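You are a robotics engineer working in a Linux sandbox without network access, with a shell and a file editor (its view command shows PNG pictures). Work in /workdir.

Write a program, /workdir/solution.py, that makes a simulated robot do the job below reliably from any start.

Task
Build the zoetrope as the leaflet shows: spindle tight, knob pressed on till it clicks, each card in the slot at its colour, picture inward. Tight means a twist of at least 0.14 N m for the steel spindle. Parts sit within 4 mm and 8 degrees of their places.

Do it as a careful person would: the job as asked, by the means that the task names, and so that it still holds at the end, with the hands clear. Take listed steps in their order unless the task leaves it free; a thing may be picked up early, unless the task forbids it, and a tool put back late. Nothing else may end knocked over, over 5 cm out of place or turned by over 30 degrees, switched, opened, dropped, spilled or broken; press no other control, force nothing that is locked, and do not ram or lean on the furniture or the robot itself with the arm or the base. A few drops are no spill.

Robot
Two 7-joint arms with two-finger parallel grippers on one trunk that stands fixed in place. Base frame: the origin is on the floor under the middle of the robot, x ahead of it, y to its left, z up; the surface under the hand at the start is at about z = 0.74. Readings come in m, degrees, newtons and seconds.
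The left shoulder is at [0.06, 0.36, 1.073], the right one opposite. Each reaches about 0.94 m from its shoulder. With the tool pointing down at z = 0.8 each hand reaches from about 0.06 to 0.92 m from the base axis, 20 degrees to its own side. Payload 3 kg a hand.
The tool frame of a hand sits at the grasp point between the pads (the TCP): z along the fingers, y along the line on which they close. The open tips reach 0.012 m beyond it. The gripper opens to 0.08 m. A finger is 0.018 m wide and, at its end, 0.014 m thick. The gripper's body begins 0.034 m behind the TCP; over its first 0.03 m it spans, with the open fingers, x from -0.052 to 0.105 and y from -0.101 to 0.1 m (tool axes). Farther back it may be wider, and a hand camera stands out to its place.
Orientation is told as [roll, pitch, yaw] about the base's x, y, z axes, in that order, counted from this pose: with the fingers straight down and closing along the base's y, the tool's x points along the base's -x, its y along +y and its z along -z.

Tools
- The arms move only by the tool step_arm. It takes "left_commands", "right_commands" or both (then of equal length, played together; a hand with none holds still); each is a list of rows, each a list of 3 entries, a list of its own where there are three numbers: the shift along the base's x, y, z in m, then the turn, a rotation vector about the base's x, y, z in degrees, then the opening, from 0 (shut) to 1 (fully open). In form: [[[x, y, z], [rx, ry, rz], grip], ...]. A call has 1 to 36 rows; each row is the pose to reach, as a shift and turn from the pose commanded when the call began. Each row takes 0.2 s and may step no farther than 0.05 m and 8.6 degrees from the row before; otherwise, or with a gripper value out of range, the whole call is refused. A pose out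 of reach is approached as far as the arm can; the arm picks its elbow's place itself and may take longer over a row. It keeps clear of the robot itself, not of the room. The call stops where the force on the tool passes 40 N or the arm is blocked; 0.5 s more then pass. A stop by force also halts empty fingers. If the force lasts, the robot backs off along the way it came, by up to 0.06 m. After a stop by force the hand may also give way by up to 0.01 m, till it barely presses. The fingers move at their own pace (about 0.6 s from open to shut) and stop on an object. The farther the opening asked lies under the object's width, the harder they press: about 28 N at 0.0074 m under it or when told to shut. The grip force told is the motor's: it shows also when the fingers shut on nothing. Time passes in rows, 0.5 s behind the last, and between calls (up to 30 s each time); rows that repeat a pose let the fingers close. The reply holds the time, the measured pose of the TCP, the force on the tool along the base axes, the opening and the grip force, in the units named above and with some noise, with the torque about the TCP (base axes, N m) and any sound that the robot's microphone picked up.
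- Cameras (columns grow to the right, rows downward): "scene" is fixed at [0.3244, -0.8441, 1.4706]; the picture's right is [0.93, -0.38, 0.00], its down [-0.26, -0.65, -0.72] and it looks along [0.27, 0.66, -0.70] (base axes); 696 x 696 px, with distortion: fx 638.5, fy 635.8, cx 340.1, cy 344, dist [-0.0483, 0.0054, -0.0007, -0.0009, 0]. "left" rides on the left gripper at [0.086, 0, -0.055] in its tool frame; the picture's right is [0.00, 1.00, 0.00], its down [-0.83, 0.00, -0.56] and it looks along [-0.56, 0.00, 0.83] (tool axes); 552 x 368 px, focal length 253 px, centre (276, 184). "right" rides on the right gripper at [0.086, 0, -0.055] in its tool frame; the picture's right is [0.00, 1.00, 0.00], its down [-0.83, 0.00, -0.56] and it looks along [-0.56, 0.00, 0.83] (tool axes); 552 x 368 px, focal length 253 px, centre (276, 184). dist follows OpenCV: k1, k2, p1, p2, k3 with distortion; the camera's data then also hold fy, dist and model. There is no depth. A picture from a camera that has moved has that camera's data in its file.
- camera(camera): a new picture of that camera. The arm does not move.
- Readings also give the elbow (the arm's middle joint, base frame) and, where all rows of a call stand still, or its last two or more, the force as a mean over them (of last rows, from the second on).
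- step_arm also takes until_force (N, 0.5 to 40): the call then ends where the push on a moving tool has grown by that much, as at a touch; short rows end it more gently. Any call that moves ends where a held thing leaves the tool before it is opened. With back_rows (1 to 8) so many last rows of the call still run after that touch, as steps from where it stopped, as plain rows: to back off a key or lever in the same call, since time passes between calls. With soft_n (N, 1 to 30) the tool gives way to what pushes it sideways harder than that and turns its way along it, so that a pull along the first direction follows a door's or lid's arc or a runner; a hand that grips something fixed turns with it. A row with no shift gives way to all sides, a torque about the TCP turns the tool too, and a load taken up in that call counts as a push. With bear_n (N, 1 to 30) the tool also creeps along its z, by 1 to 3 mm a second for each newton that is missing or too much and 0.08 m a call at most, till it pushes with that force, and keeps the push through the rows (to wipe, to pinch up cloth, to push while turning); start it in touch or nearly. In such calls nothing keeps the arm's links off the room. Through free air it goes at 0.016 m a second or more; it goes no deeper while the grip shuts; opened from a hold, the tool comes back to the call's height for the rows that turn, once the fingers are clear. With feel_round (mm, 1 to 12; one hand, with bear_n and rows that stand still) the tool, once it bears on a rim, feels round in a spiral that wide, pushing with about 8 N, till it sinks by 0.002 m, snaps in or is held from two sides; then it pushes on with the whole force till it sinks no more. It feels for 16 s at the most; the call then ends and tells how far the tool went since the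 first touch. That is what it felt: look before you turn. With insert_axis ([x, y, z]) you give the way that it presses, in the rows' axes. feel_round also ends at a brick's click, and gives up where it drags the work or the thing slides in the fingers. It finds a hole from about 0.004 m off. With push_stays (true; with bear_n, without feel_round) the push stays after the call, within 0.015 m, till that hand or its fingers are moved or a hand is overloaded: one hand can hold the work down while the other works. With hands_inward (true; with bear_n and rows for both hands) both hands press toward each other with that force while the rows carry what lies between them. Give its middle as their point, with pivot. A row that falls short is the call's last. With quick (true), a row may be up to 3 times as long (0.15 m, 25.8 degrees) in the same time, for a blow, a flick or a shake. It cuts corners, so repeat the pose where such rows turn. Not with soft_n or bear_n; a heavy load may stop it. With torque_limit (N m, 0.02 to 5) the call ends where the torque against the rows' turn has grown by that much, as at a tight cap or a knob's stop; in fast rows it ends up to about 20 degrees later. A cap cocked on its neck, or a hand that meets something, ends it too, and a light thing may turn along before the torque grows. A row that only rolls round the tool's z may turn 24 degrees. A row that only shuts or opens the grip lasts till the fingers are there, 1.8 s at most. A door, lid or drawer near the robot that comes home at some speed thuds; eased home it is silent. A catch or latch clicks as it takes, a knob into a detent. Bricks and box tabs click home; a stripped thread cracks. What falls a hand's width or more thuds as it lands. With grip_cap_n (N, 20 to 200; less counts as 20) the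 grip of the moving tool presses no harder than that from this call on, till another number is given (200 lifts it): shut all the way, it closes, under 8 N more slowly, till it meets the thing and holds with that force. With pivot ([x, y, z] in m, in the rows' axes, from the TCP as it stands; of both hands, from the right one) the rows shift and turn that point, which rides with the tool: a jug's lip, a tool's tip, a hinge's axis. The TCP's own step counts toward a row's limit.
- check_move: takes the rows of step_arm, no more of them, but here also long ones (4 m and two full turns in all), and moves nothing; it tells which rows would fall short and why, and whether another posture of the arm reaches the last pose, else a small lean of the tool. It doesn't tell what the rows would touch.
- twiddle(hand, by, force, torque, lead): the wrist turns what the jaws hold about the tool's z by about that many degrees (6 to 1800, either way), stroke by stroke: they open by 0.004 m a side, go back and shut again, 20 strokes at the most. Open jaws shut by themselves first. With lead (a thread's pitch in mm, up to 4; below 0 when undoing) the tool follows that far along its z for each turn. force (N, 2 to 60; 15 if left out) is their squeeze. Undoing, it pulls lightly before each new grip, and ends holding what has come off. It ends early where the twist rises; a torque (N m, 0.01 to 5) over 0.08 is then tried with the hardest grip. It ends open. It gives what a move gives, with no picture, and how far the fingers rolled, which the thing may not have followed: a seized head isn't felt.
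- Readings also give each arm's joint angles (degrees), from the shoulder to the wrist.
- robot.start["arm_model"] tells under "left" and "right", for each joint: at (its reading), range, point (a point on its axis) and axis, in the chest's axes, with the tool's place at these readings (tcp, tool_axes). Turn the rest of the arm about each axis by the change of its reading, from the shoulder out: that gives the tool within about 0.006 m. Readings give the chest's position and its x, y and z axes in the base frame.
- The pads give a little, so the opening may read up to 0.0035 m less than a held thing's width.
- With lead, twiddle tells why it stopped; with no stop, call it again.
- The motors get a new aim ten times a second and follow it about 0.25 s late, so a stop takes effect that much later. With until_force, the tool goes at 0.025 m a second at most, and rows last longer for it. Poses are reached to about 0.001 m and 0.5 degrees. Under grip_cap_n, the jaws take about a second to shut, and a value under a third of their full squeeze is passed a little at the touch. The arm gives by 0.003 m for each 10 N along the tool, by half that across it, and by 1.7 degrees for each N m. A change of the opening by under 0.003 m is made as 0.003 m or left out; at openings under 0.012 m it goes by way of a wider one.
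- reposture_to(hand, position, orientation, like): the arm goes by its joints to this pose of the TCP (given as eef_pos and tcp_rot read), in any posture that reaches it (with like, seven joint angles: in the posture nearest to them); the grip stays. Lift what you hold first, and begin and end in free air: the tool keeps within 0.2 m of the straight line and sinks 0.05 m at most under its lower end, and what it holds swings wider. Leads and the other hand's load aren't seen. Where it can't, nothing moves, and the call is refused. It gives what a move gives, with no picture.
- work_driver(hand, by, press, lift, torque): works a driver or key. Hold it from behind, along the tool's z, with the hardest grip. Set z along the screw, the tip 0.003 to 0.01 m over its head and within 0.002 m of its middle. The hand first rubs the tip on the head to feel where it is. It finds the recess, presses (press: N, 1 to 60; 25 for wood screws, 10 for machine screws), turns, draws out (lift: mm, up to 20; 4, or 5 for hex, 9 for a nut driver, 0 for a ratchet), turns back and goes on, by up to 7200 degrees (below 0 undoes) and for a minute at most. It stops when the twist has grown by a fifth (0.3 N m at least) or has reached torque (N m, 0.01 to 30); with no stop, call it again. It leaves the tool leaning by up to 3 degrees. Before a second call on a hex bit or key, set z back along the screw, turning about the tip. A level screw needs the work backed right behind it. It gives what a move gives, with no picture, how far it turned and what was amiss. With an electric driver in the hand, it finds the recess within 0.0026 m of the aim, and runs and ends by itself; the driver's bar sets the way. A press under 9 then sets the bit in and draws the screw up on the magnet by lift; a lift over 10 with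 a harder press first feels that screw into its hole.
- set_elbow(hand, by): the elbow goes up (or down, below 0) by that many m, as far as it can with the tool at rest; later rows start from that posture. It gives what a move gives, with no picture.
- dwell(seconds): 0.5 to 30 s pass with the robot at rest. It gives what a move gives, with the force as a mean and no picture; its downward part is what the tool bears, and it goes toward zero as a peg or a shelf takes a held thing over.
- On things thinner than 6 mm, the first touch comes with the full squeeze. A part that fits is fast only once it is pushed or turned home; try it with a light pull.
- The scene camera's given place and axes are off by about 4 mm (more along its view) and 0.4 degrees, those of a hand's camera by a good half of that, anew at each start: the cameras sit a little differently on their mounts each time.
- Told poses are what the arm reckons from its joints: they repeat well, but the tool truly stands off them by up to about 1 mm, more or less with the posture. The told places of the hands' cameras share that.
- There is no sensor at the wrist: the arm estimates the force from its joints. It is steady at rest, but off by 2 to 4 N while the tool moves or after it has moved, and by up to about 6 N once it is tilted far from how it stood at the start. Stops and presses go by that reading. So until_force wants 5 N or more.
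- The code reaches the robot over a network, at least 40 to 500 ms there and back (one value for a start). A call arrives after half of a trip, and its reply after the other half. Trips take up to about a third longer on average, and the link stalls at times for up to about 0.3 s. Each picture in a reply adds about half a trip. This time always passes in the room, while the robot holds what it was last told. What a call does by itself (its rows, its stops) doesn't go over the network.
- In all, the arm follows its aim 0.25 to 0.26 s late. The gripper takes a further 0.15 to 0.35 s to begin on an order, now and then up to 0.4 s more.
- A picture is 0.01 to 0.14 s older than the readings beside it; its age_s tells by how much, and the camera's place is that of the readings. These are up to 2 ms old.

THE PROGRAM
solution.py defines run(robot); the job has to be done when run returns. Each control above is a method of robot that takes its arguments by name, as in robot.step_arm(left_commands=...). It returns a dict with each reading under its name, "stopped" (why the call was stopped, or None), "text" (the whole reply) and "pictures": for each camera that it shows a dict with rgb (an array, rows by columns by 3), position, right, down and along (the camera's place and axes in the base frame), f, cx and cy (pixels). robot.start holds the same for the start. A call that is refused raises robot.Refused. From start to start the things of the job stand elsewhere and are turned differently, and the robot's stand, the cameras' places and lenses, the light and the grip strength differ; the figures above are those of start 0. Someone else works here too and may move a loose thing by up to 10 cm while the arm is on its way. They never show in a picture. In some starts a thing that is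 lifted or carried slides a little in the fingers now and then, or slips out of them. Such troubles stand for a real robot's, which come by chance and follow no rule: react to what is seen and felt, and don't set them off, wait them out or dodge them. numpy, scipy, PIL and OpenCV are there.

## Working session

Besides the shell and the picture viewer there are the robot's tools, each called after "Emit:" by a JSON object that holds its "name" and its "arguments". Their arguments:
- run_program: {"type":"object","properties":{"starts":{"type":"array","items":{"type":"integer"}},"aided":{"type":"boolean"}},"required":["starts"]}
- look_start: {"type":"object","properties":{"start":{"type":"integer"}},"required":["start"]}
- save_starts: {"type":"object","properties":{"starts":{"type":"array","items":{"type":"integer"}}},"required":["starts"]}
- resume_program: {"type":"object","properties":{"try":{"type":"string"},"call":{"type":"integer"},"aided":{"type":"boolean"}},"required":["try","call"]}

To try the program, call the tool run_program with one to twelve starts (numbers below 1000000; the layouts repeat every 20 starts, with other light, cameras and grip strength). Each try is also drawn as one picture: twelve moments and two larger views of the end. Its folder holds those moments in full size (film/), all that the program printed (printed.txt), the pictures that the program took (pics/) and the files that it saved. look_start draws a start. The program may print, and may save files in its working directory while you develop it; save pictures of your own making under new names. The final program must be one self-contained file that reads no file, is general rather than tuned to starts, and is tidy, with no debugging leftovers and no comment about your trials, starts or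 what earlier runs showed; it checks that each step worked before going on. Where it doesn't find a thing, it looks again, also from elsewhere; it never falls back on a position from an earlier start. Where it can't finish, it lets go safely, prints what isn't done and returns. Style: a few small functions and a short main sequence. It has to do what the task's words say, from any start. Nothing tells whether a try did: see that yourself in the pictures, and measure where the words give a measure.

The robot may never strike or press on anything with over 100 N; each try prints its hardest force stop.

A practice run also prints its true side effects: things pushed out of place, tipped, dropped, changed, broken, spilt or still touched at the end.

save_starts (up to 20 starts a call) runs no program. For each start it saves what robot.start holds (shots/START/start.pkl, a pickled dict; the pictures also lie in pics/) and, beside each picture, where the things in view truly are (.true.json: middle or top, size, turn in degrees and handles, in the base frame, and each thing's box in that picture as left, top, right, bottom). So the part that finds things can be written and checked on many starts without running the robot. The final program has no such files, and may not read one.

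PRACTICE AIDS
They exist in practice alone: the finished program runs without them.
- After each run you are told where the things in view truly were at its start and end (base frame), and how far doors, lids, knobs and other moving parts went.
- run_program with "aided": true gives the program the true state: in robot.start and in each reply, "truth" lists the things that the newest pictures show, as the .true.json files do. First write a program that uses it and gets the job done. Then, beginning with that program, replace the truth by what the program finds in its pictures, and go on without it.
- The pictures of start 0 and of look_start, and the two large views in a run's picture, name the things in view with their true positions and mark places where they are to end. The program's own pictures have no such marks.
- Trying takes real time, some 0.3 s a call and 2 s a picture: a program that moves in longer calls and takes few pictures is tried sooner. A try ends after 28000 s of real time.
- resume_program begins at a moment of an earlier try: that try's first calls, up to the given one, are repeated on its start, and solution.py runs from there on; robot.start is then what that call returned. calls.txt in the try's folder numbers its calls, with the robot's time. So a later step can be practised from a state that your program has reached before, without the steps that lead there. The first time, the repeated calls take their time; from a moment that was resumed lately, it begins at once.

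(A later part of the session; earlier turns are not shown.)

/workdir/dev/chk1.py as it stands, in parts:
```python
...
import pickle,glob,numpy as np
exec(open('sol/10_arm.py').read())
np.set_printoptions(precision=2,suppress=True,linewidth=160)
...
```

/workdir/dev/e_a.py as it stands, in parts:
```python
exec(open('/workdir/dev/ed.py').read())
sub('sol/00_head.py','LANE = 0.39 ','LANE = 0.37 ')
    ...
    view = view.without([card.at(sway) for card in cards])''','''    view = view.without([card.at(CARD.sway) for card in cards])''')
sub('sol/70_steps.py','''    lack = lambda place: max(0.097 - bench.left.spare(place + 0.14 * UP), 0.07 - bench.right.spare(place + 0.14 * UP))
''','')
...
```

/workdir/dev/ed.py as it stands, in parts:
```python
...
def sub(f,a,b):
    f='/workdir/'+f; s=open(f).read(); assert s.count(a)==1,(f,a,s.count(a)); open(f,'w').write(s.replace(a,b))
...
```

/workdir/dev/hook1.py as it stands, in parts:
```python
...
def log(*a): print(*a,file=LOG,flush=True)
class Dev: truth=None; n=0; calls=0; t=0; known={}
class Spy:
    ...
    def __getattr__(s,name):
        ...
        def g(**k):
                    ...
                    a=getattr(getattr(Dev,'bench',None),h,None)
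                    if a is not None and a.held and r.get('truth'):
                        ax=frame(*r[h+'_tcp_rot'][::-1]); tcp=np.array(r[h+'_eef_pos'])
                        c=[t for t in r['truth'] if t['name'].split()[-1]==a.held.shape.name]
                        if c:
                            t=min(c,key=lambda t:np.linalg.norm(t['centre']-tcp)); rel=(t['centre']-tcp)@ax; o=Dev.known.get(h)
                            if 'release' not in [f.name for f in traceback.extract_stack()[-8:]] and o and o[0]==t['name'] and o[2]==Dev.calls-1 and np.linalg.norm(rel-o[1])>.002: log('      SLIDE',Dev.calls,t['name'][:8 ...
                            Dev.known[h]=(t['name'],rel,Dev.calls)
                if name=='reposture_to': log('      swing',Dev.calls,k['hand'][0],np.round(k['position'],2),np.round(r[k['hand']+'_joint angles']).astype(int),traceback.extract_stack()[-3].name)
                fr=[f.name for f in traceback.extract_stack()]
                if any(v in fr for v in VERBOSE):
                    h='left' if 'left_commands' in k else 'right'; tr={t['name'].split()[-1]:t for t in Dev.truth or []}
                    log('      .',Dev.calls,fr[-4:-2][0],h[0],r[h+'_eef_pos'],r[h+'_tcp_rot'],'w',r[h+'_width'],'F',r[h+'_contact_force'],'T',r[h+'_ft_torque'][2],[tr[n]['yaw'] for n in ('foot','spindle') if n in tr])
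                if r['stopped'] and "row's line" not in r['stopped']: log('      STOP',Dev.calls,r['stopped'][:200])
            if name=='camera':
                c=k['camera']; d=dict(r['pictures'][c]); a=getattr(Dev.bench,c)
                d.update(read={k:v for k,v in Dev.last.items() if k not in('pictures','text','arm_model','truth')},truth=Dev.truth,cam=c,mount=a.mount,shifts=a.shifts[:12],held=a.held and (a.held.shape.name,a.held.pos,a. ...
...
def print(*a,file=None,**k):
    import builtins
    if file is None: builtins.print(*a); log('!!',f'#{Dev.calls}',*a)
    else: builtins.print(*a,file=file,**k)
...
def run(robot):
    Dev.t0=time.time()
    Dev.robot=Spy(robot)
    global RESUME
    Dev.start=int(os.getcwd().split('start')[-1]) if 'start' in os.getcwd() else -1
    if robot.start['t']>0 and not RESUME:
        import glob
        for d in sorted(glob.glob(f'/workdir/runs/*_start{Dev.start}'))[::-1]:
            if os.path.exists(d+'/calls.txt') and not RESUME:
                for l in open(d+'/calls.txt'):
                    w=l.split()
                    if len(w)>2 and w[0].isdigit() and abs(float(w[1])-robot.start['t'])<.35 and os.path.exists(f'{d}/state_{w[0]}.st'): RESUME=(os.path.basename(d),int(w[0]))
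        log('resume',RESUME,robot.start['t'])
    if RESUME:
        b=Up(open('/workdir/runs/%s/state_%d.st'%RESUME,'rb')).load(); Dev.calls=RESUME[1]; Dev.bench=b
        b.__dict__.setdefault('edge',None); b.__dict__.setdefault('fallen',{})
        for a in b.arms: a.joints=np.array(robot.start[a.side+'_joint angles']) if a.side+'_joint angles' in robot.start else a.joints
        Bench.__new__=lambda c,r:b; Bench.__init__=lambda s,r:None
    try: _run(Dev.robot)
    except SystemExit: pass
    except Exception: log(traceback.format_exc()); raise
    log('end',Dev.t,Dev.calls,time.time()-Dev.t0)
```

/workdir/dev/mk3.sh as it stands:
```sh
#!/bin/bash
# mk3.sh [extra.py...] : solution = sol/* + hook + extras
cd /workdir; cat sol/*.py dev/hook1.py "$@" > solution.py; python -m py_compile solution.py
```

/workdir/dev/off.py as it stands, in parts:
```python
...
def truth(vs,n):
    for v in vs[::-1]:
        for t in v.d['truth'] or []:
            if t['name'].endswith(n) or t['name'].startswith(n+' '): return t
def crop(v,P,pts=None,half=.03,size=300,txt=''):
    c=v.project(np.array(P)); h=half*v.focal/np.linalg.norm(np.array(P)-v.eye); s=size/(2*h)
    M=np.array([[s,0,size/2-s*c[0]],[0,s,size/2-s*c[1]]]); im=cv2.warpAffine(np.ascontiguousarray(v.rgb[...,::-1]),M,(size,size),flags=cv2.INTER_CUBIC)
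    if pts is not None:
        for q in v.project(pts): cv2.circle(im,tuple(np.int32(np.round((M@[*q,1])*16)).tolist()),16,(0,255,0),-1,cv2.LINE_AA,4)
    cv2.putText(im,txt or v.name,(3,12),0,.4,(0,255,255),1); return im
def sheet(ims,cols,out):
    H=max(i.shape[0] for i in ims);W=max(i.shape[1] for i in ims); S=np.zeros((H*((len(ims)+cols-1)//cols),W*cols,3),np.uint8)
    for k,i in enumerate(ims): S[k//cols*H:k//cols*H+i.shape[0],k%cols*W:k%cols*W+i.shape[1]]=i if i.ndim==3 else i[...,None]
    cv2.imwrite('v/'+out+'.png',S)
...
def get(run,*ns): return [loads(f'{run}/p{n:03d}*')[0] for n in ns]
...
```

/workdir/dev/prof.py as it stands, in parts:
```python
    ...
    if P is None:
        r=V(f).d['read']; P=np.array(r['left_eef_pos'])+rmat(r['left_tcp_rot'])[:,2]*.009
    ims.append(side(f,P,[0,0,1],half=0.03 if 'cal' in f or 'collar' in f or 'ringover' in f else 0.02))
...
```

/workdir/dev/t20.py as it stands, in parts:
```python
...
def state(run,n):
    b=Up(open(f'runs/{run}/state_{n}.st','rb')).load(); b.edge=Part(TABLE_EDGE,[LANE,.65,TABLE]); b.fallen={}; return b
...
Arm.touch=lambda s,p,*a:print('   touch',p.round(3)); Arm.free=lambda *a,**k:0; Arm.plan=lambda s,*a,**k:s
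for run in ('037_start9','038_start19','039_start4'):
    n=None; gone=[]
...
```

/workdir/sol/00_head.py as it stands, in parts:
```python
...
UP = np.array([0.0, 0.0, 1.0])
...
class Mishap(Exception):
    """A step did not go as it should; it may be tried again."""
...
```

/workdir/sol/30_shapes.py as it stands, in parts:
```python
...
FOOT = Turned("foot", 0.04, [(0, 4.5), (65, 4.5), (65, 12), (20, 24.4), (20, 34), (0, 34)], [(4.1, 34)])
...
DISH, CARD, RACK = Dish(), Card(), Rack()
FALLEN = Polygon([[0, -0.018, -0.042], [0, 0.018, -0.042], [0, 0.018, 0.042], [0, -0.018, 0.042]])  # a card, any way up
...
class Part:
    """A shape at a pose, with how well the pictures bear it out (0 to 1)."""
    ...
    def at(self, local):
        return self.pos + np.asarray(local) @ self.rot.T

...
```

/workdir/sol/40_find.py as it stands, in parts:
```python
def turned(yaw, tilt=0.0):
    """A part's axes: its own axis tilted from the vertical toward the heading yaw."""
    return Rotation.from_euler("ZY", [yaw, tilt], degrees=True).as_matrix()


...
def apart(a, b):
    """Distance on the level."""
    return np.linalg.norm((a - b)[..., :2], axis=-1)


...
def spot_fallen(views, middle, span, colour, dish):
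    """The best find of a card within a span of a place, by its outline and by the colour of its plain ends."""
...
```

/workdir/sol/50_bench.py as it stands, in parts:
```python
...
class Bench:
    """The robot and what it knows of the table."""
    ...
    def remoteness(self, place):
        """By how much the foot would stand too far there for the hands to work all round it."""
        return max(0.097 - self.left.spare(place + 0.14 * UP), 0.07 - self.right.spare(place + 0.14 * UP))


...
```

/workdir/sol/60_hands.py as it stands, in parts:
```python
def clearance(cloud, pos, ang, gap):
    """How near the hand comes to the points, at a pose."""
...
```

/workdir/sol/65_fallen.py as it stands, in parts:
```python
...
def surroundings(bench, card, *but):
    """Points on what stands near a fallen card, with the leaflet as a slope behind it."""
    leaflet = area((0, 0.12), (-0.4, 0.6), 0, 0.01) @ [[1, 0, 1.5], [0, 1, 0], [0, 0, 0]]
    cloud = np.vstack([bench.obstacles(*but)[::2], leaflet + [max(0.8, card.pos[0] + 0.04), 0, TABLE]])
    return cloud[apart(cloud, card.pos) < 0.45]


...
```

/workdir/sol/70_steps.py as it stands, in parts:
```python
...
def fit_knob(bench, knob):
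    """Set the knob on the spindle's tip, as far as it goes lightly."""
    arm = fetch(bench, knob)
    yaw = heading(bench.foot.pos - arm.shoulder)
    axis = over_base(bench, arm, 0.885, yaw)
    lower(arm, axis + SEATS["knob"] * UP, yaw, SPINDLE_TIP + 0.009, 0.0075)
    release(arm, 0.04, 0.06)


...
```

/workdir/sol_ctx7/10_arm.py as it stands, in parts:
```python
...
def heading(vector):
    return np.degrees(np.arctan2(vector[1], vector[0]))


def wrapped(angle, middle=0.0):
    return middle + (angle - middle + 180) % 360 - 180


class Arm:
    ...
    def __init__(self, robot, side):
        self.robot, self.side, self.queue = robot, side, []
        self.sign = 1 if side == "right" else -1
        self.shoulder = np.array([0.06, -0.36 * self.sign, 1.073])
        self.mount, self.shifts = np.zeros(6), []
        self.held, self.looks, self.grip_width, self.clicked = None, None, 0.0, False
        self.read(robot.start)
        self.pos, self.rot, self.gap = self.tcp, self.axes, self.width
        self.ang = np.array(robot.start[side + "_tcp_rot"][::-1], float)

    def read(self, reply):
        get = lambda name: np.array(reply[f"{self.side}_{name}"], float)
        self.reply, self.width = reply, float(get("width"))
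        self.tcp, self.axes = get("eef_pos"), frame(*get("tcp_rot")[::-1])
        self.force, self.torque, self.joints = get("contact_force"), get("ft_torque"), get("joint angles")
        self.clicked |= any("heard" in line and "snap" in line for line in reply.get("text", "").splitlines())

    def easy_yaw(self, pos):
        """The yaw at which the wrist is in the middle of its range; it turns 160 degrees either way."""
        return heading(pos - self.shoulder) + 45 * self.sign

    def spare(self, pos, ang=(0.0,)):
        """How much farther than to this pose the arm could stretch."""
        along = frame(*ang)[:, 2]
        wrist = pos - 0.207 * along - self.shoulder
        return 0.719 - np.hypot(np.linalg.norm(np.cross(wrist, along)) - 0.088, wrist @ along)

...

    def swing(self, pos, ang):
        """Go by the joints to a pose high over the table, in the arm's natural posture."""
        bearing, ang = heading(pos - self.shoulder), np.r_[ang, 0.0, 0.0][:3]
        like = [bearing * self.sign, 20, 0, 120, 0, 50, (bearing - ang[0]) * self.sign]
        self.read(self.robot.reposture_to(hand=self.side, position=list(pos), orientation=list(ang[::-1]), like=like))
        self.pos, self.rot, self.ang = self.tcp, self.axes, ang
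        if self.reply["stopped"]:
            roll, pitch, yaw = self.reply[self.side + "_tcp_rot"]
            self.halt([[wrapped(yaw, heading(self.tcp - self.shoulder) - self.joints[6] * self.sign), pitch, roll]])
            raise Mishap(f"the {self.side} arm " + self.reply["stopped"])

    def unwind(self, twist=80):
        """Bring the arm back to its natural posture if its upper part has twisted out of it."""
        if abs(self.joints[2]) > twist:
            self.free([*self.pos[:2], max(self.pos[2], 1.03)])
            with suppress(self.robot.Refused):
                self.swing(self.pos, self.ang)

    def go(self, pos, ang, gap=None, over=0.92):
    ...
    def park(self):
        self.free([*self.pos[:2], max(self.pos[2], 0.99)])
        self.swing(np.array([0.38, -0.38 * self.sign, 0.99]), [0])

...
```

```bash
cd /workdir
for s in 2 3; do awk '/== spindle/,0' runs/041_start$s/log.txt | cut -c1-420 | head -16; done; echo; grep -B12 -A8 "no way there" runs/041_start6/log.txt | cut -c1-220
```

```text
== spindle #52 t112.1 real152
      swing 54 l [0.38 0.38 0.99] [ -4 -36   0 165   0  50  -4] park
   #58 p23 inspect spindle [ 0.5283 -0.1554  0.7551] s0.54 err[-0.4  0.  -0.1] tilt82
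   #63 p24 shut_on spindle [ 0.5278 -0.1554  0.7563] s0.61 err[-0.9  0.1  1. ] tilt82 w0.0135 ang[57.  0. -7.] held[-0.4  0.  17.2]
   #64 p25 regard err[-0.7 -0.   1. ] tilt82 -> spindle [ 0.528  -0.1556  0.7563] s0.00 err[-0.7 -0.   1. ] tilt82 0.49 d [0. 0. 0.] pitch 19.0
   #67 p26 regard err[-0.   0.1  1.1] tilt89 -> spindle [ 0.4999 -0.0199  1.023 ] s0.00 err[-0.   0.1  1.1] tilt89 0.49 d [0. 0. 0.] pitch 19.0
      swing 69 l [0.38 0.38 0.99] [ -4 -36   0 165   0  50  -3] park
      swing 70 l [0.5  0.15 0.99] [ -57   31   57  139   80   79 -155] hand_over
   #73 p26 shut_on spindle [ 0.4999 -0.0199  1.023 ] s0.00 err[-0.   0.1  1.1] tilt89 w0.0077 ang[ -90. -102.    0.] held[ 7.8 -0.  36.2]
   #74 p27 regard err[0.2 0.1 1.1] tilt89 -> spindle [ 0.5001 -0.0199  1.023 ] s0.00 err[0.2 0.1 1.1] tilt89 0.31 d [0. 0. 0.] pitch -12.4
      swing 79 r [ 0.38 -0.38  0.99] [ -3 -35   0 165   0  50  -4] park
!! #79 spindle: it found no way there; nothing moved
      REACH 81 left row 8 (row 8: joint 5 at its end (1 is at the shoulder); short by 0.005 m and 8.0 degrees) [0.5203, 0.0212, 1.0006] [-1.2, -78.3, -44.6] [-35.6, 5.0, 69.3, 141.4, 163.4, 41.5, -174.3]
!! #81 spindle: the left arm does not reach
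      swing 83 l [0.52 0.02 1.03] [ -47  -17   82  142  160   44 -150] unwind
      swing 85 l [0.52 0.02 1.03] [ -48  -18   83  142  159   44 -149] unwind
== spindle #65 t112.6 real172
      swing 67 l [0.38 0.38 0.99] [ -4 -35   1 165   0  50  -4] park
   #71 p27 inspect spindle [ 0.5368 -0.2455  0.7563] s0.53 err[ 0.1 -0.4  1.5] tilt73
   #76 p28 shut_on spindle [ 0.5368 -0.2455  0.7563] s0.56 err[0.1 0.6 1.5] tilt73 w0.0135 ang[-19.   0. -17.] held[ 0.4  0.  17.9]
   #77 p29 regard err[0.1 0.5 1.6] tilt73 -> spindle [ 0.5367 -0.2456  0.7564] s0.00 err[0.1 0.5 1.6] tilt73 0.58 d [0. 0. 0.] pitch -173.7
   #81 p30 regard err[-0.2  0.   1.8] tilt90 -> spindle [ 0.5006 -0.02    1.0226] s0.00 err[-0.2  0.   1.8] tilt90 0.58 d [0. 0. 0.] pitch -173.7
      swing 83 l [0.38 0.38 0.99] [ -4 -35   0 165   0  50  -4] park
      swing 84 l [0.5  0.15 0.99] [ -57   31   56  139   80   80 -155] hand_over
   #87 p30 shut_on spindle [ 0.5006 -0.02    1.0226] s0.00 err[-0.2  0.   1.8] tilt91 w0.0076 ang[ -90. -102.    0.] held[ 7.7  0.  35.9]
   #88 p31 regard err[-0.2  0.   1.8] tilt91 -> spindle [ 0.5006 -0.02    1.0226] s0.00 err[-0.2  0.   1.8] tilt91 0.41 d [0. 0. 0.] pitch -12.4
      swing 93 r [ 0.38 -0.38  0.99] [ -4 -35   0 165   0  50  -4] park
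!! #93 spindle: it found no way there; nothing moved
      REACH 95 left row 8 (row 8: joint 5 at its end (1 is at the shoulder); short by 0.007 m and 8.0 degrees) [0.532, 0.0072, 1.0006] [0.1, -78.2, -46.5] [-21.2, 7.6, 55.6, 137.8, 163.3, 40.0, -175.9]
!! #95 spindle: the left arm does not reach
      REACH 96 left row 2 (row 2: joint 5 at its end (1 is at the shoulder); short by 0.007 m and 8.0 degrees) [0.5323, 0.0071, 1.0008] [0.1, -78.1, -46.0] [-8.8, 5.8, 43.4, 137.9, 163.9, 40.5, -174.0]
!! #96 spindle: the left arm does not reach

   #188 p44 watch_base foot [ 0.6191 -0.0184  0.74  ] s0.62 err[0.1 0.6 0. ] tilt0
   #193 p44 lower ring [ 0.6195 -0.0183  0.8012] s0.00 err[1.5 0.7 0.2] tilt0 above1.3 F[2.8 3.1 0.6]
== dish #197 t345.4 real483
   #201 p47 inspect dish [ 0.6494 -0.4995  0.758 ] s0.82 err[ 0.4 -0.5  0. ] tilt0
   #206 p48 shut_on dish [ 0.6494 -0.4993  0.758 ] s0.86 err[0.4 0.7 0. ] tilt0 w0.0297 ang[0. 0. 0.] held[ 0.1  0.  22. ]
   #207 p49 regard err[ 0.4  0.3 -0. ] tilt0 -> dish [ 0.6494 -0.4997  0.758 ] s0.00 err[ 0.4  0.3 -0. ] tilt0 0.64 d [0. 0. 0.] pitch -0.2
   #210 p50 regard err[ 0.9 -0.5 -0.4] tilt0 -> dish [ 0.6189 -0.0185  0.8596] s0.00 err[ 0.9 -0.5 -0.4] tilt0 0.64 d [0. 0. 0.] pitch -0.2
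   #215 p50 lower dish [ 0.6189 -0.0188  0.7979] s0.00 err[-0.1 -0.8 -0.1] tilt0 above5.9 F[0.3 0.8 1.9]
== knob #219 t378.3 real526
   #223 p53 inspect knob [ 0.476  -0.5961  0.7534] s0.69
   #228 p54 shut_on knob [ 0.4759 -0.5963  0.7531] s0.74 w0.023 ang[63. -8.  0.] held[1. 0. 4.]
   #229 p55 regard 0 -> knob [ 0.476  -0.5964  0.7531] s0.00 0.65 d [0. 0. 0.] pitch -100.1
!! #231 knob: it found no way there; nothing moved
      swing 234 r [ 0.48 -0.15  0.99] [-32 -28  59 157 -51   4 -88] lay_flat
      swing 242 r [ 0.43 -0.14  1.03] [  0 -32  34 162 -45  17 -94] unwind
   #247 p57 inspect knob [ 0.4726 -0.1486  0.749 ] s0.74
   #252 p58 shut_on knob [ 0.4727 -0.1493  0.749 ] s0.75 w0.023 ang[0. 0. 0.] held[ 0.2 -0.  12.2]
   #253 p59 regard 0 -> knob [ 0.4727 -0.1491  0.749 ] s0.00 0.63 d [0. 0. 0.] pitch -179.8
      swing 256 r [ 0.47 -0.15  1.03] [ 26 -12   1 138   0  53  27] unwind
   #258 p60 regard 0 -> knob [ 0.5001 -0.008   1.0403] s0.00 0.63 d [0. 0. 0.] pitch -179.8
      swing 260 l [0.38 0.38 0.99] [ -4 -35   0 165   0  50  -4] park
```

```bash
cd /workdir; awk '/== knob/,0' runs/041_start12/log.txt | cut -c1-220 | head -24; echo;  grep -v "pic \|swing\|shut_on\|watch_base\|lower card" runs/041_start5/log.txt | awk '/== teal/,0' | cut -c1-170 | head -50
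```

```text
== knob #202 t431.7 real554
   #206 p49 inspect knob [ 0.6176 -0.4219  0.767 ] s0.84
   #211 p50 shut_on knob [ 0.6176 -0.4219  0.767 ] s0.86 w0.0232 ang[0. 0. 0.] held[-0.3  0.   8.9]
   #212 p51 regard 0 -> knob [ 0.6176 -0.4222  0.767 ] s0.00 0.61 d [0. 0. 0.] pitch 0.0
   #215 p52 regard 0 -> knob [0.5673 0.0141 0.8852] s0.00 0.61 d [0. 0. 0.] pitch 0.0
   #215 p52 watch_base dish [0.5688 0.0148 0.798 ] s0.75 err[ 0.8 -0.2  0. ] tilt0
   #220 p52 lower knob [0.5685 0.014  0.8445] s0.00 above6.5 F[-3.6 -4.5 -1.3]
!! #228 knob: the knob is not in its place
   #233 p57 inspect knob [ 0.562  -0.4427  0.7504] s0.00
   #237 p59 inspect knob [ 0.5598 -0.4421  0.7503] s0.00
   #249 p65 survey_parts foot [0.5661 0.0131 0.74  ] s0.00 err[0.1 0.1 0. ] tilt0
      dish [0.5673 0.013  0.798 ] s0.80 err[ 0.3 -0.   0. ] tilt0
      knob [ 0.6773 -0.5736  0.753 ] s0.10 [0.09, 0.02]
   #253 p67 inspect knob [ 0.6803 -0.5764  0.7514] s0.09
   #257 p69 inspect knob [ 0.6801 -0.576   0.7512] s0.08
   #261 p71 inspect knob [ 0.6801 -0.5758  0.7519] s0.08
   #265 p73 inspect knob [ 0.6806 -0.5772  0.7504] s0.07
   #277 p79 survey_parts foot [0.5661 0.0131 0.74  ] s0.00 err[0.1 0.1 0. ] tilt0
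      dish [0.5671 0.0131 0.798 ] s0.78 err[0.1 0.1 0. ] tilt0
      knob [ 0.6791 -0.573   0.7521] s0.08 [0.08]
   #281 p81 inspect knob [ 0.6804 -0.5761  0.751 ] s0.08
   #285 p83 inspect knob [ 0.6804 -0.5758  0.751 ] s0.08
   #289 p85 inspect knob [ 0.6801 -0.5761  0.7512] s0.08
   #293 p87 inspect knob [ 0.6803 -0.5761  0.751 ] s0.09

== teal #322 t578.3 real775
      text 330 ['heard: thud'] thud
DROP teal 15 22 [0.6144 0.0692 0.9798]
!! #331 teal: test drop
!! #337 teal: the teal card is not in its slot
   #345 p83 survey_cards whi0 blu1 bro4 bla7 pur8 pin9 gre11 rack [0.6183 0.2525 0.758 ] 0.78
   #359 p88 look_for_card [0.63 0.1 ] 0.15 [0.6195 0.0883 0.7833] s0.40 h-84 az0.97 nz-0.26 err[0.5 0.3 2.3] tilt13
   #359 p88 shove_work False
!! #359 teal: the fallen card is not to be got at
== blue #359 t646.8 real861
== purple #376 t678.1 real915
== pink #393 t708.3 real959
== brown #410 t737.9 real1014
== grey #427 t767.7 real1064
      text 435 ['heard: thud'] thud
DROP grey 15 23 [0.617  0.0746 0.9798]
!! #436 grey: test drop
!! #442 grey: the grey card is not in its slot
   #450 p113 survey_cards whi0 bla7 rack [0.6188 0.2521 0.758 ] 0.82
   #464 p118 look_for_card [0.63 0.1 ] 0.15 [0.7727 0.159  0.7596] s0.13 h70 az-0.06 nz-0.49 err[143.7  65.  -21.4] tilt15
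   #471 p121 look_for_card [ 0.69 -0.03] 0.15 [0.744  0.0494 0.7756] s0.22 h37 az0.84 nz0.04 err[115.  -44.6  -5.4] tilt15
   #477 p124 look_for_card [0.74 0.05] 0.03 [0.7433 0.0392 0.7844] s0.06 h-89 az0.95 nz0.20 err[114.3 -54.8   3.4] tilt15
   #483 p127 look_for_card [0.69 0.24] 0.15 [0.7503 0.3865 0.749 ] s0.42 h-3 az-0.05 nz-0.91 err[121.3 292.5 -32. ] tilt15
   #489 p130 look_for_card [0.75 0.39] 0.03 [0.7506 0.3864 0.7513] s0.30 h174 az0.15 nz-0.94 err[121.6 292.4 -29.7] tilt15
!! #489 grey: the fallen card is not to be got at
== white #489 t904.4 real1238
== black #506 t935.1 real1293
== teal #523 t962.5 real1332
   #531 p142 survey_cards  rack [0.6189 0.2527 0.758 ] 0.83
   #545 p147 look_for_card [0.62 0.09] 0.06 [0.6819 0.0292 0.8409] s0.08 h-124 az0.81 nz-0.58 err[ 62.9 -58.8  59.9] tilt13
   #551 p150 look_for_card [0.62 0.09] 0.15 [ 0.7057 -0.0429  0.7572] s0.18 h-79 az0.29 nz-0.96 err[  86.7 -130.9  -23.8] tilt13
   #559 p153 look_for_card [ 0.71 -0.04] 0.03 [ 0.6789 -0.0669  0.8334] s0.20 h-104 az0.76 nz-0.65 err[  59.9 -154.9   52.4] tilt13
   #568 p156 look_for_card [ 0.69 -0.03] 0.15 [ 0.6831 -0.0305  0.7997] s0.14 h-80 az0.96 nz0.03 err[  64.1 -118.5   18.7] tilt13
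   #574 p159 look_for_card [0.69 0.24] 0.15 [0.6952 0.2394 0.7449] s0.00 h-158 az0.99 nz0.09 err[ 76.2 151.4 -36.1] tilt13
   #580 p162 look_for_card [ 0.42 -0.03] 0.15 [ 0.4195 -0.0289  0.7581] s-0.00 h103 az1.00 nz0.02 err[-199.5 -116.9  -22.9] tilt13
   #586 p165 look_for_card [0.42 0.24] 0.15 [0.419  0.2395 0.7587] s-0.00 h-116 az1.00 nz0.01 err[-200.   151.5  -22.3] tilt13
   #594 p168 look_for_card [ 0.69 -0.3 ] 0.15 [ 0.6888 -0.3005  0.7611] s-0.01 h-111 az1.00 nz0.01 err[  69.8 -388.5  -19.9] tilt13
   #602 p171 look_for_card [0.69 0.51] 0.15 [0.6904 0.5112 0.7587] s-0.00 h-58 az1.00 nz-0.02 err[ 71.4 423.2 -22.3] tilt13
   #610 p174 look_for_card [ 0.42 -0.3 ] 0.15 [ 0.4202 -0.3008  0.7582] s0.00 h-56 az1.00 nz-0.01 err[-198.8 -388.8  -22.8] tilt13
   #618 p177 look_for_card [0.42 0.51] 0.15 [0.4201 0.5098 0.7585] s0.00 h-153 az1.00 nz0.03 err[-198.9  421.8  -22.5] tilt13
!! #618 teal: the card is not to be found
== grey #618 t1145.8 real1544
   #626 p181 survey_cards  rack [0.6188 0.2524 0.758 ] 0.84
   #632 p184 look_for_card [0.75 0.39] 0.06 [0.7507 0.3861 0.7509] s0.32 h174 az0.15 nz-0.94 err[121.7 292.1 -30.1] tilt16
!! #632 grey: the fallen card is not to be got at
== teal #632 t1174.1 real1580
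   #640 p188 survey_cards  rack [0.6189 0.2522 0.758 ] 0.84
   #654 p193 look_for_card [0.63 0.1 ] 0.15 [ 0.6894 -0.0383  0.7687] s0.11 h-76 az0.52 nz-0.85 err[  70.4 -126.3  -12.3] tilt13
   #661 p196 look_for_card [ 0.69 -0.03] 0.15 [ 0.6841 -0.0315  0.8015] s0.16 h-82 az0.96 nz-0.02 err[  65.1 -119.5   20.5] tilt13
   #667 p199 look_for_card [0.69 0.24] 0.15 [0.6026 0.1201 0.8035] s0.00 h86 az0.95 nz-0.01 err[-16.4  32.1  22.5] tilt13
```

```bash
cd /workdir; grep -h "hand_over" runs/031_start{1,4,7,9,17}/log.txt | cut -c1-100 | head -12; echo; grep -h "lower knob" runs/03[01]_*/log.txt runs/041_*/log.txt | cut -c1-120; echo; grep -h -B3 "does not go in" runs/041_start{0,14}/log.txt | cut -c1-200
cat > dev/t21.py <<'EOF'
exec(open('/workdir/dev/off.py').read())
vs=get('041_start12',48,51,52,53,54,55)
P=[[.6176,-.4219,.767],[.6176,-.4219,.767]]+[[.567,.014,.85]]*4
sheet([crop(v,p,None,.05,400) for v,p in zip(vs,P)],3,'a')
for v in vs: print(v.name,[(t['name'],t['centre'],t['tilt']) for t in v.d['truth'] if 'card' not in t['name'] and 'board' not in t['name']])
EOF
python dev/t21.py | cut -c1-330; awk '$1>=213 && $1<=224' runs/041_start12/calls.txt
```

```text
      swing 70 l [0.5  0.15 0.99] [ -57   31   57  139   80   80 -155] hand_over
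      swing 80 l [0.55 0.12 1.04] [ 15   2  11 121   0  57  26] hand_over
      swing 71 l [0.5  0.15 0.99] [ -57   31   57  139   80   79 -155] hand_over
      swing 81 l [0.55 0.12 1.04] [ 22   2   4 121   0  57  26] hand_over
      swing 85 l [0.5  0.15 0.99] [ -57   31   56  139   80   80 -155] hand_over
      swing 95 l [0.55 0.12 1.04] [ 12   1  14 122   0  57  26] hand_over
      swing 71 l [0.5  0.15 0.99] [ -57   31   56  139   81   80 -155] hand_over
      swing 81 l [0.55 0.12 1.04] [ 26   1   0 122   0  57  26] hand_over
      swing 168 l [0.5  0.15 0.99] [ -57   31   56  139   80   80 -155] hand_over
      swing 178 l [0.55 0.12 1.04] [ 11   2  15 122   0  57  26] hand_over

   #234 p56 lower knob [0.6433 0.0107 0.8389] s0.00 above0.9 F[-0.6 -1.4  4.8]
   #235 p54 lower knob [0.6241 0.0347 0.8445] s0.00 above6.5 F[-1.2 -0.6  1.2]
   #238 p54 lower knob [ 0.6594 -0.0121  0.8388] s0.00 above0.8 F[-0.5  0.2  4.7]
   #256 p60 lower knob [0.6553 0.0318 0.8387] s0.00 above0.7 F[-0.9 -0.1  0.8]
   #359 p100 lower knob [0.6419 0.0388 0.8389] s0.00 above0.9 F[ 0.5 -0.3  4.7]
   #262 p61 lower knob [0.6419 0.0399 0.8393] s0.00 above1.3 F[-1.8  2.1  1.7]
   #234 p54 lower knob [0.5863 0.0093 0.8394] s0.00 err[0.3 0.3 0.4] tilt0 above1.4 F[-1.2  1.1  2.8]
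   #264 p58 lower knob [ 0.6521 -0.0272  0.8393] s0.00 above1.3 F[-0.6  0.4  2.6]
   #251 p58 lower knob [ 0.5848 -0.07    0.8388] s0.00 above0.8 F[1.  0.8 1.2]
   #236 p54 lower knob [0.6436 0.0698 0.839 ] s0.00 above1.0 F[ 0.9 -0.6  0.8]
   #225 p52 lower knob [ 0.6073 -0.02    0.8387] s0.00 above0.7 F[ 0.2 -2.6  2.8]
   #234 p56 lower knob [ 0.601  -0.0498  0.8392] s0.00 above1.2 F[-1.7  0.   3.1]
   #220 p52 lower knob [0.5685 0.014  0.8445] s0.00 above6.5 F[-3.6 -4.5 -1.3]
   #241 p54 lower knob [0.5958 0.0098 0.8392] s0.00 above1.2 F[ 1.4 -0.6  3.2]
   #260 p64 lower knob [ 0.5941 -0.071   0.839 ] s0.00 above1.0 F[-0.2  0.   2.3]
   #239 p56 lower knob [ 0.6341 -0.0076  0.8391] s0.00 above1.1 F[-1.1 -1.3  4.3]
   #277 p62 lower knob [ 0.6193 -0.0196  0.8393] s0.00 above1.3 F[-0.9  0.8  4.7]
   #222 p52 lower knob [0.6368 0.0644 0.8384] s0.00 above0.4 F[ 1.2 -1.1  3.6]

   #295 p67 shut_on card [0.6184 0.3713 0.83  ] s0.00 err[-0.6 -0.7 -0. ] tilt0 w0.0019 ang[-90.   0.   0.] held[ 0.4 -0.  -6.3]
   #299 p69 watch_base dish [ 0.6081 -0.0217  0.798 ] s0.62 err[ 1.1 -0.7  0. ] tilt0
   lower failed card [0.5878 0.0535 0.897 ] s0.00 err[0.8 0.4 0. ] tilt0 [0.5866 0.0544 0.887 ] [0.5 0.  0.1] [ 25.1  24.3   5.2 113.7  -2.7  42.3  47.7]
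!! #304 green: the card does not go in
--
   #437 p109 shut_on card [0.5927 0.185  0.83  ] s0.00 err[-0.3 -4.  -0. ] tilt1 w0.0018 ang[-98.   0.   0.] held[-0.3  0.  -5.5]
   #441 p111 watch_base dish [ 0.5956 -0.0725  0.798 ] s0.61 err[ 1.6 -1.5  0. ] tilt0
   lower failed card [0.5749 0.0031 0.8964] s0.00 err[ 3.8  0.2 -0.6] tilt0 [0.5747 0.0037 0.887 ] [ 1.1 -0.2  2.4] [ 26.3  26.6   9.  110.1  -5.8  43.8  54.1]
!! #446 brown: the card does not go in
p048_right_inspect [('zoetrope foot', [0.568, 0.014, 0.757], 0), ('brass bearing ring', [0.568, 0.014, 0.793], 0), ('slotted zoetrope dish', [0.568, 0.015, 0.813], 0), ('steel spindle', [0.568, 0.014, 0.802], 0)]
p051_right_regard [('zoetrope foot', [0.568, 0.014, 0.757], 0), ('brass bearing ring', [0.568, 0.014, 0.793], 0), ('slotted zoetrope dish', [0.568, 0.015, 0.813], 0), ('steel spindle', [0.568, 0.014, 0.802], 0)]
p052_right_over_base [('zoetrope foot', [0.568, 0.014, 0.757], 0), ('brass bearing ring', [0.568, 0.014, 0.793], 0), ('slotted zoetrope dish', [0.568, 0.015, 0.813], 0), ('steel spindle', [0.568, 0.014, 0.802], 0)]
p053_right_looks_over [('zoetrope foot', [0.566, 0.013, 0.757], 0), ('brass bearing ring', [0.566, 0.013, 0.793], 0), ('slotted zoetrope dish', [0.567, 0.013, 0.813], 0), ('steel spindle', [0.566, 0.013, 0.802], 0)]
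p054_right_looks_over [('zoetrope foot', [0.566, 0.013, 0.757], 0), ('brass bearing ring', [0.566, 0.013, 0.793], 0), ('slotted zoetrope dish', [0.567, 0.013, 0.813], 0), ('steel spindle', [0.566, 0.013, 0.802], 0)]
p055_right_looks_over [('zoetrope foot', [0.566, 0.013, 0.757], 0), ('brass bearing ring', [0.566, 0.013, 0.793], 0), ('slotted zoetrope dish', [0.567, 0.013, 0.813], 0), ('steel spindle', [0.566, 0.013, 0.802], 0)]
213 453.6 s step_arm
214 457.7 s step_arm
215 458.1 s camera
216 459.6 s step_arm
217 460.9 s step_arm
218 462.8 s step_arm
219 464.3 s step_arm
220 465.7 s step_arm
221 467.3 s step_arm
222 469.0 s step_arm
223 470.3 s step_arm
224 470.8 s camera
```

View /workdir/v/a.png

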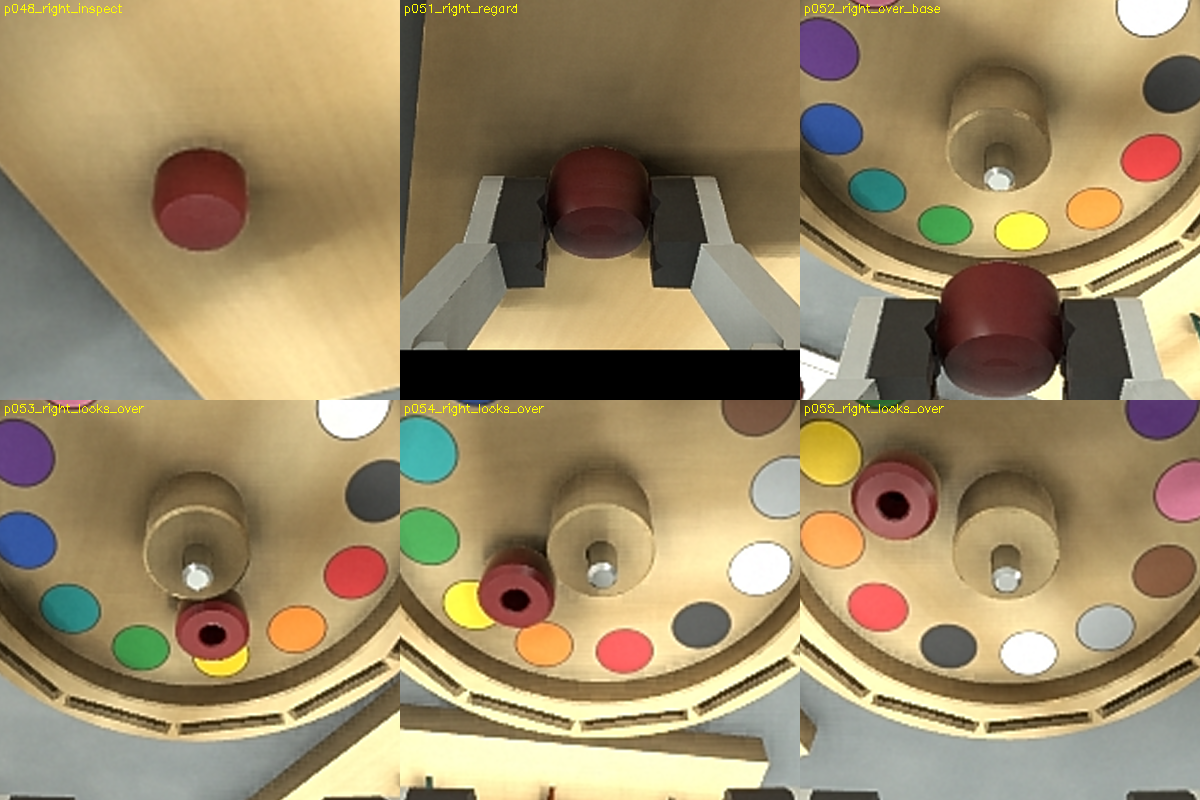

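```bash
cd /workdir; cat > dev/x7.py <<'EOF'

def _run(robot):
    b=Bench(robot); Dev.bench=b; a=b.left; p0=a.tcp.copy(); o0=list(robot.start['left_tcp_rot']); j0=list(a.joints); log(p0,o0,j0)
    def tryit(pos,ang,like=True):
        pos=np.array(pos); bearing=heading(pos-a.shoulder); k=dict(like=[bearing*a.sign,20,0,120,0,50,(bearing-ang[0])*a.sign]) if like else {}
        try: r=robot.reposture_to(hand='left',position=list(pos),orientation=list(np.r_[ang,0,0][:3][::-1]),**k)
        except robot.Refused as e: log('REFUSED',pos,ang,like,e); return False
        log('ok',pos,ang,like); return True
    def back():
        for _ in range(3):
            try: robot.reposture_to(hand='left',position=list(p0),orientation=o0,like=j0); return
            except robot.Refused as e: log('back refused')
        robot.reposture_to(hand='left',position=list(p0+[0,.13,-.02]),orientation=o0,like=j0); robot.reposture_to(hand='left',position=list(p0),orientation=o0,like=j0)
    for pos,ang,like in [([.55,.12,1.04],[0],1),([.55,.12,1.04],[0],1),([.55,.12,1.04],[0],0),([.55,.12,1.1],[0],1),([.55,.12,1.0],[0],1),([.5,.2,1.0],[0],1),([.55,.12,1.04],[-45],1),([.55,.12,1.04],[-90],1),([.55,.12,1.0],[-90],1),([.55,.05,1.0],[-90],1),([.6,.05,1.04],[-90],1),([.38,.38,.99],[0],1)]:
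        if tryit(pos,ang,like): back()
EOF
dev/mk3.sh dev/x7.py; awk '$1>=76 && $1<=82' runs/041_start2/calls.txt
```

```text
76 167.3 s step_arm
77 169.4 s step_arm
78 170.8 s step_arm
79 175.7 s reposture_to
80 177.6 s step_arm
81 180.8 s step_arm
82 182.2 s step_arm
```

Emit:
{"name": "resume_program", "arguments": {"try": "041_start2", "call": 79, "aided": true}}

```text
start 2: the program ran to its end; ended at 236 s after 18 calls; force stops 0; side effects: zoetrope spindle is still touched; picture: runs/042_start2/film.png
truly, at the start (base frame, m): zoetrope foot middle [0.578, 0.03, 0.757], turned 92.0 degrees; brass bearing ring middle [0.501, -0.237, 0.763], turned 30.0 degrees; red zoetrope card middle [0.537, 0.466, 0.788], turned -99.0 degrees; orange zoetrope card middle [0.58, 0.314, 0.788], turned -99.0 degrees; yellow zoetrope card middle [0.722, 0.364, 0.788], turned -99.0 degrees; green zoetrope card middle [0.603, 0.456, 0.788], turned -99.0 degrees; teal zoetrope card middle [0.646, 0.303, 0.788], turned -99.0 degrees; blue zoetrope card middle [0.526, 0.395, 0.788], turned -99.0 degrees; purple zoetrope card middle [0.668, 0.446, 0.788], turned -99.0 degrees; pink zoetrope card middle [0.711, 0.293, 0.788], turned -99.0 degrees; brown zoetrope card middle [0.592, 0.385, 0.788], turned -99.0 degrees; grey zoetrope card middle [0.733, 0.436, 0.788], turned -99.0 degrees; white zoetrope card middle [0.515, 0.324, 0.788], turned -99.0 degrees; black zoetrope card middle [0.657, 0.375, 0.788], turned -99.0 degrees; slotted zoetrope dish middle [0.687, -0.39, 0.773], turned -18.0 degrees; steel spindle middle [0.546, -0.167, 0.758], turned 98.0 degrees
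truly, at the end (base frame, m): zoetrope foot middle [0.578, 0.03, 0.757], turned 92.0 degrees; brass bearing ring middle [0.501, -0.237, 0.763], turned 30.0 degrees; red zoetrope card middle [0.537, 0.466, 0.788], turned -99.0 degrees; orange zoetrope card middle [0.58, 0.314, 0.788], turned -99.0 degrees; yellow zoetrope card middle [0.722, 0.364, 0.788], turned -99.0 degrees; green zoetrope card middle [0.603, 0.456, 0.788], turned -99.0 degrees; teal zoetrope card middle [0.646, 0.303, 0.788], turned -99.0 degrees; blue zoetrope card middle [0.526, 0.395, 0.788], turned -99.0 degrees; purple zoetrope card middle [0.668, 0.446, 0.788], turned -99.0 degrees; pink zoetrope card middle [0.711, 0.293, 0.788], turned -99.0 degrees; brown zoetrope card middle [0.592, 0.385, 0.788], turned -99.0 degrees; grey zoetrope card middle [0.733, 0.436, 0.788], turned -99.0 degrees; white zoetrope card middle [0.515, 0.324, 0.788], turned -99.0 degrees; black zoetrope card middle [0.657, 0.375, 0.788], turned -99.0 degrees; slotted zoetrope dish middle [0.687, -0.39, 0.773], turned -18.0 degrees; steel spindle middle [0.5, 0.001, 1.021], turned -171.0 degrees
```

```bash
cd /workdir; d=$(ls -d runs/*_start2 | tail -1); cut -c1-150 $d/log.txt
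```

```text
resume None 175.7
[0.5005 0.0171 1.023 ] [179.8, -78.0, 90.1] [np.float64(-43.5), np.float64(33.2), np.float64(63.7), np.float64(134.8), np.float64(95.9), np.float64(68
REFUSED [0.55 0.12 1.04] [0] 1 it found no way there; nothing moved
REFUSED [0.55 0.12 1.04] [0] 1 it found no way there; nothing moved
      swing 1 l [0.55 0.12 1.04] [-78 -69  77 116  66  92 -16] _run
ok [0.55 0.12 1.04] [0] 0
      swing 2 l [0.5  0.02 1.02] [ -44   33   64  135   96   68 -158] _run
REFUSED [0.55 0.12 1.1 ] [0] 1 it found no way there; nothing moved
REFUSED [0.55 0.12 1.  ] [0] 1 it found no way there; nothing moved
REFUSED [0.5 0.2 1. ] [0] 1 it found no way there; nothing moved
      swing 3 l [0.55 0.12 1.04] [  1   2  25 122   0  57 -19] _run
ok [0.55 0.12 1.04] [-45] 1
      swing 4 l [0.5  0.02 1.02] [ -44   34   64  135   96   68 -158] _run
      swing 5 l [0.55 0.12 1.04] [ 26   1   0 122   0  57 -64] _run
ok [0.55 0.12 1.04] [-90] 1
      swing 6 l [0.5  0.02 1.02] [ -44   34   64  135   95   67 -158] _run
      swing 7 l [0.55 0.12 1.  ] [  4   5  22 124  -2  51 -62] _run
ok [0.55 0.12 1.  ] [-90] 1
      swing 8 l [0.5  0.02 1.02] [ -44   34   64  135   96   67 -158] _run
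REFUSED [0.55 0.05 1.  ] [-90] 1 it found no way there; nothing moved
      swing 9 l [0.6  0.05 1.04] [ 28  14   2 104   0  61 -60] _run
ok [0.6  0.05 1.04] [-90] 1
      swing 10 l [0.5  0.02 1.02] [ -44   34   64  135   96   67 -158] _run
      swing 11 l [0.38 0.38 0.99] [ -4 -35   0 165   0  50  -4] _run
ok [0.38 0.38 0.99] [0] 1
      swing 12 l [0.5  0.02 1.02] [ -44   34   64  135   96   68 -158] _run
end 235.8 12 88.69152688980103
```

```bash
cd /workdir; python - <<'EOF'
exec(open('/workdir/dev/ed.py').read())
sub('sol/10_arm.py','''    def swing(self, pos, ang):
        """Go by the joints to a pose high over the table, in the arm's natural posture."""
''','''    def reposture(self, pos, ang):
        """Go by the joints to a pose high over the table, in the arm's natural posture."""
''')
sub('sol/10_arm.py','''    def unwind(self, twist=80):''','''    def swing(self, pos, ang):
        """Reposture to a pose, by way of an easy one if there is no direct way."""
        high = np.r_[pos[:2], 1.04]
        for detour in [], [(high, [self.easy_yaw(high)])], [(self.home + 0.05 * UP, [0])]:
            with suppress(self.robot.Refused):
                for pose in detour + [(pos, ang)]:
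                    self.reposture(*pose)
                return
        raise Mishap(f"the {self.side} arm finds no way")

    def unwind(self, twist=80):''')
sub('sol/10_arm.py','''                self.swing(self.pos, self.ang)
''','''                self.reposture(self.pos, self.ang)
''')
sub('sol/10_arm.py','self.swing(np.array([0.38, -0.38 * self.sign, 0.99]), [0])','self.swing(self.home, [0])')
sub('sol/10_arm.py','''        self.shoulder = np.array([0.06, -0.36 * self.sign, 1.073])
''','''        self.shoulder, self.home = np.array([[0.06, -0.36, 1.073], [0.38, -0.38, 0.99]]) * [1, self.sign, 1]
''')
sub('dev/hook1.py',"b.__dict__.setdefault('fallen',{})","b.__dict__.setdefault('fallen',{}); [setattr(a,'home',np.array([.38,-.38*a.sign,.99])) for a in b.arms]")
sub('dev/hook1.py',"np.round(r[k['hand']+'_joint angles']).astype(int),traceback.extract_stack()[-3].name","np.round(r[k['hand']+'_joint angles']).astype(int),traceback.extract_stack()[-4].name")
# knob
sub('sol/70_steps.py','SPINDLE_TIP + 0.009, 0.0075)','SPINDLE_TIP + 0.009, 0.003)')
EOF
grep -h "lower spindle\|lower ring\|lower dish" runs/041_*/log.txt | awk '{print $4,$NF,$(NF-1),$(NF-2),$(NF-3)}' | sed 's/tilt[0-9]* //' | grep -o "^[a-z]* \|above[-0-9.]*" | paste - - | sort | tr '\n' ' '; echo
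for d in runs/041_* runs/031_*; do python - $d <<'EOF'
import sys,re
prev=None; out=[]
for l in open(sys.argv[1]+'/log.txt'):
    m=re.match(r'\s+#(\d+) p\d+ (regard|watch_base|lower) (\w+)',l)
    if m:
        if m[2]=='lower' and m[3]!='card': out.append(f'{m[3][:2]}{int(m[1])-prev}')
        prev=int(m[1])
print(' '.join(out),end=' | ')
EOF
done
cat > dev/t23.py <<'EOF'
s=open('/workdir/dev/t20.py').read(); exec(s[:s.index("for run in (")])
b=state('041_start5',322); b.cards.pop('teal'); vs=get('041_start5',86,87,88); t=truth(vs,'teal'); d=truth(vs,'dish'); b.dish=Part(DISH,[*d['centre'][:2],.798],turned(d['yaw']+90))
card=spot_fallen(vs,np.array(t['centre']),.012,'teal',b.dish); print(card.pos,card.score,b.foot.pos)
foot=b.foot.pos
cloud = np.vstack([surroundings(b, card, FOOT, DISH), card.at(FALLEN.edges[:, :3])]); others = cloud[apart(cloud, foot) > 0.1]
for way in heading(foot - card.pos) + np.arange(-90,91,15):
    push = turned(way)[:, 0]; goal, start = foot + 0.06 * push, np.r_[(foot - 0.12 * push)[:2], 0.806]
    nearer = others[(others - foot) @ push > 0]
    o=f'{way:.0f} rem{b.remoteness(goal):.3f} room{(apart(nearer, goal) - np.where(nearer[:, 2] > 0.79, 0.12, 0.072)).min():.3f}'
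    for arm,(side,pitch) in product(b.arms,[(180,60),(0,-50)]):
        ang=(wrapped(way + side, arm.easy_yaw(start)), pitch, 0)
        o+=f' | sp{arm.spare(start,ang):.2f} y{ang[0]-arm.easy_yaw(start):.0f} c{clearance(cloud,start,ang,.04):.3f} {clearance(others,start+.08*push,ang,.04):.3f}'
    print(o)
EOF
echo; python dev/t23.py
```

```text
above0.9	dish  above1.3	dish  above2.2	ring  above3.5	ring  above5.9	spindle  above5.9	spindle  above6.1	 above6.1	spindle  dish 	above6.4 dish 	above6.5 dish 	spindle  ring 	above-0.3 ring 	above0.1 ring 	above0.7 ring 	dish  ring 	dish  ring 	dish  spindle 	above0.5 spindle 	above1.8 spindle 	above2.0 spindle 	above4.0 
sp3 ri3 di3 kn7 | sp3 ri3 di3 kn4 | sp3 ri3 di3 kn5 | sp3 ri3 di5 kn7 | sp3 ri3 di3 kn5 |  |  | sp3 ri3 di7 kn7 | sp3 ri5 di5 kn4 | sp3 ri3 di3 kn7 | sp3 ri3 di3 kn7 | sp3 ri3 di4 kn5 | sp3 ri4 di3 kn7 | sp3 ri3 di7 kn7 | sp3 ri3 di3 kn4 | sp3 ri3 di7 kn7 | sp3 ri3 di5 kn4 | sp3 ri4 di3 kn3 | 
[0.6195 0.0882 0.7833] 0.4047735246456226 [ 0.6342 -0.0072  0.74  ]
-171 rem-0.072 room0.036 | sp-0.16 y80 c-0.051 -0.009 | sp-0.13 y-100 c-0.030 0.026 | sp-0.19 y-64 c-0.051 -0.009 | sp-0.16 y116 c-0.030 0.026
-156 rem-0.060 room0.077 | sp-0.11 y94 c-0.045 0.001 | sp-0.08 y-86 c-0.023 0.019 | sp-0.21 y-52 c-0.045 0.001 | sp-0.18 y128 c-0.023 0.019
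-141 rem-0.045 room0.102 | sp-0.05 y107 c-0.027 0.010 | sp-0.02 y-73 c-0.016 0.025 | sp-0.21 y-39 c-0.027 0.010 | sp-0.18 y141 c-0.016 0.025
-126 rem-0.029 room0.105 | sp0.02 y121 c-0.022 -0.007 | sp0.04 y-59 c-0.012 0.015 | sp-0.20 y-26 c-0.022 -0.007 | sp-0.16 y154 c-0.012 0.015
-111 rem-0.014 room0.103 | sp0.10 y136 c-0.021 -0.006 | sp0.11 y-44 c-0.010 0.017 | sp-0.16 y-13 c-0.021 -0.006 | sp-0.13 y167 c-0.010 0.017
-96 rem0.000 room0.092 | sp0.17 y152 c-0.023 0.001 | sp0.18 y-28 c-0.016 0.011 | sp-0.12 y-0 c-0.023 0.001 | sp-0.09 y180 c-0.016 0.011
-81 rem0.013 room0.077 | sp0.24 y168 c-0.011 0.004 | sp0.24 y-12 c-0.002 0.022 | sp-0.06 y13 c-0.011 0.004 | sp-0.03 y-167 c-0.002 0.022
-66 rem0.022 room0.062 | sp0.29 y-175 c-0.016 0.009 | sp0.29 y5 c-0.001 0.035 | sp0.01 y27 c-0.016 0.009 | sp0.03 y-153 c-0.001 0.035
-51 rem0.029 room0.048 | sp0.31 y-158 c-0.015 0.011 | sp0.32 y22 c-0.001 0.038 | sp0.08 y42 c-0.015 0.011 | sp0.10 y-138 c-0.001 0.038
-36 rem0.032 room0.037 | sp0.31 y-139 c-0.010 0.014 | sp0.32 y41 c0.004 0.031 | sp0.16 y57 c-0.010 0.014 | sp0.17 y-123 c0.004 0.031
-21 rem0.031 room0.030 | sp0.31 y-121 c0.019 0.021 | sp0.32 y59 c0.019 0.039 | sp0.23 y73 c0.019 0.021 | sp0.23 y-107 c0.019 0.039
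-6 rem0.026 room0.026 | sp0.31 y-103 c0.021 0.061 | sp0.31 y77 c0.026 0.061 | sp0.29 y90 c0.021 0.061 | sp0.29 y-90 c0.026 0.061
9 rem0.018 room0.027 | sp0.27 y-86 c0.022 0.092 | sp0.27 y94 c0.026 0.092 | sp0.32 y107 c0.022 0.092 | sp0.32 y-73 c0.026 0.092
```

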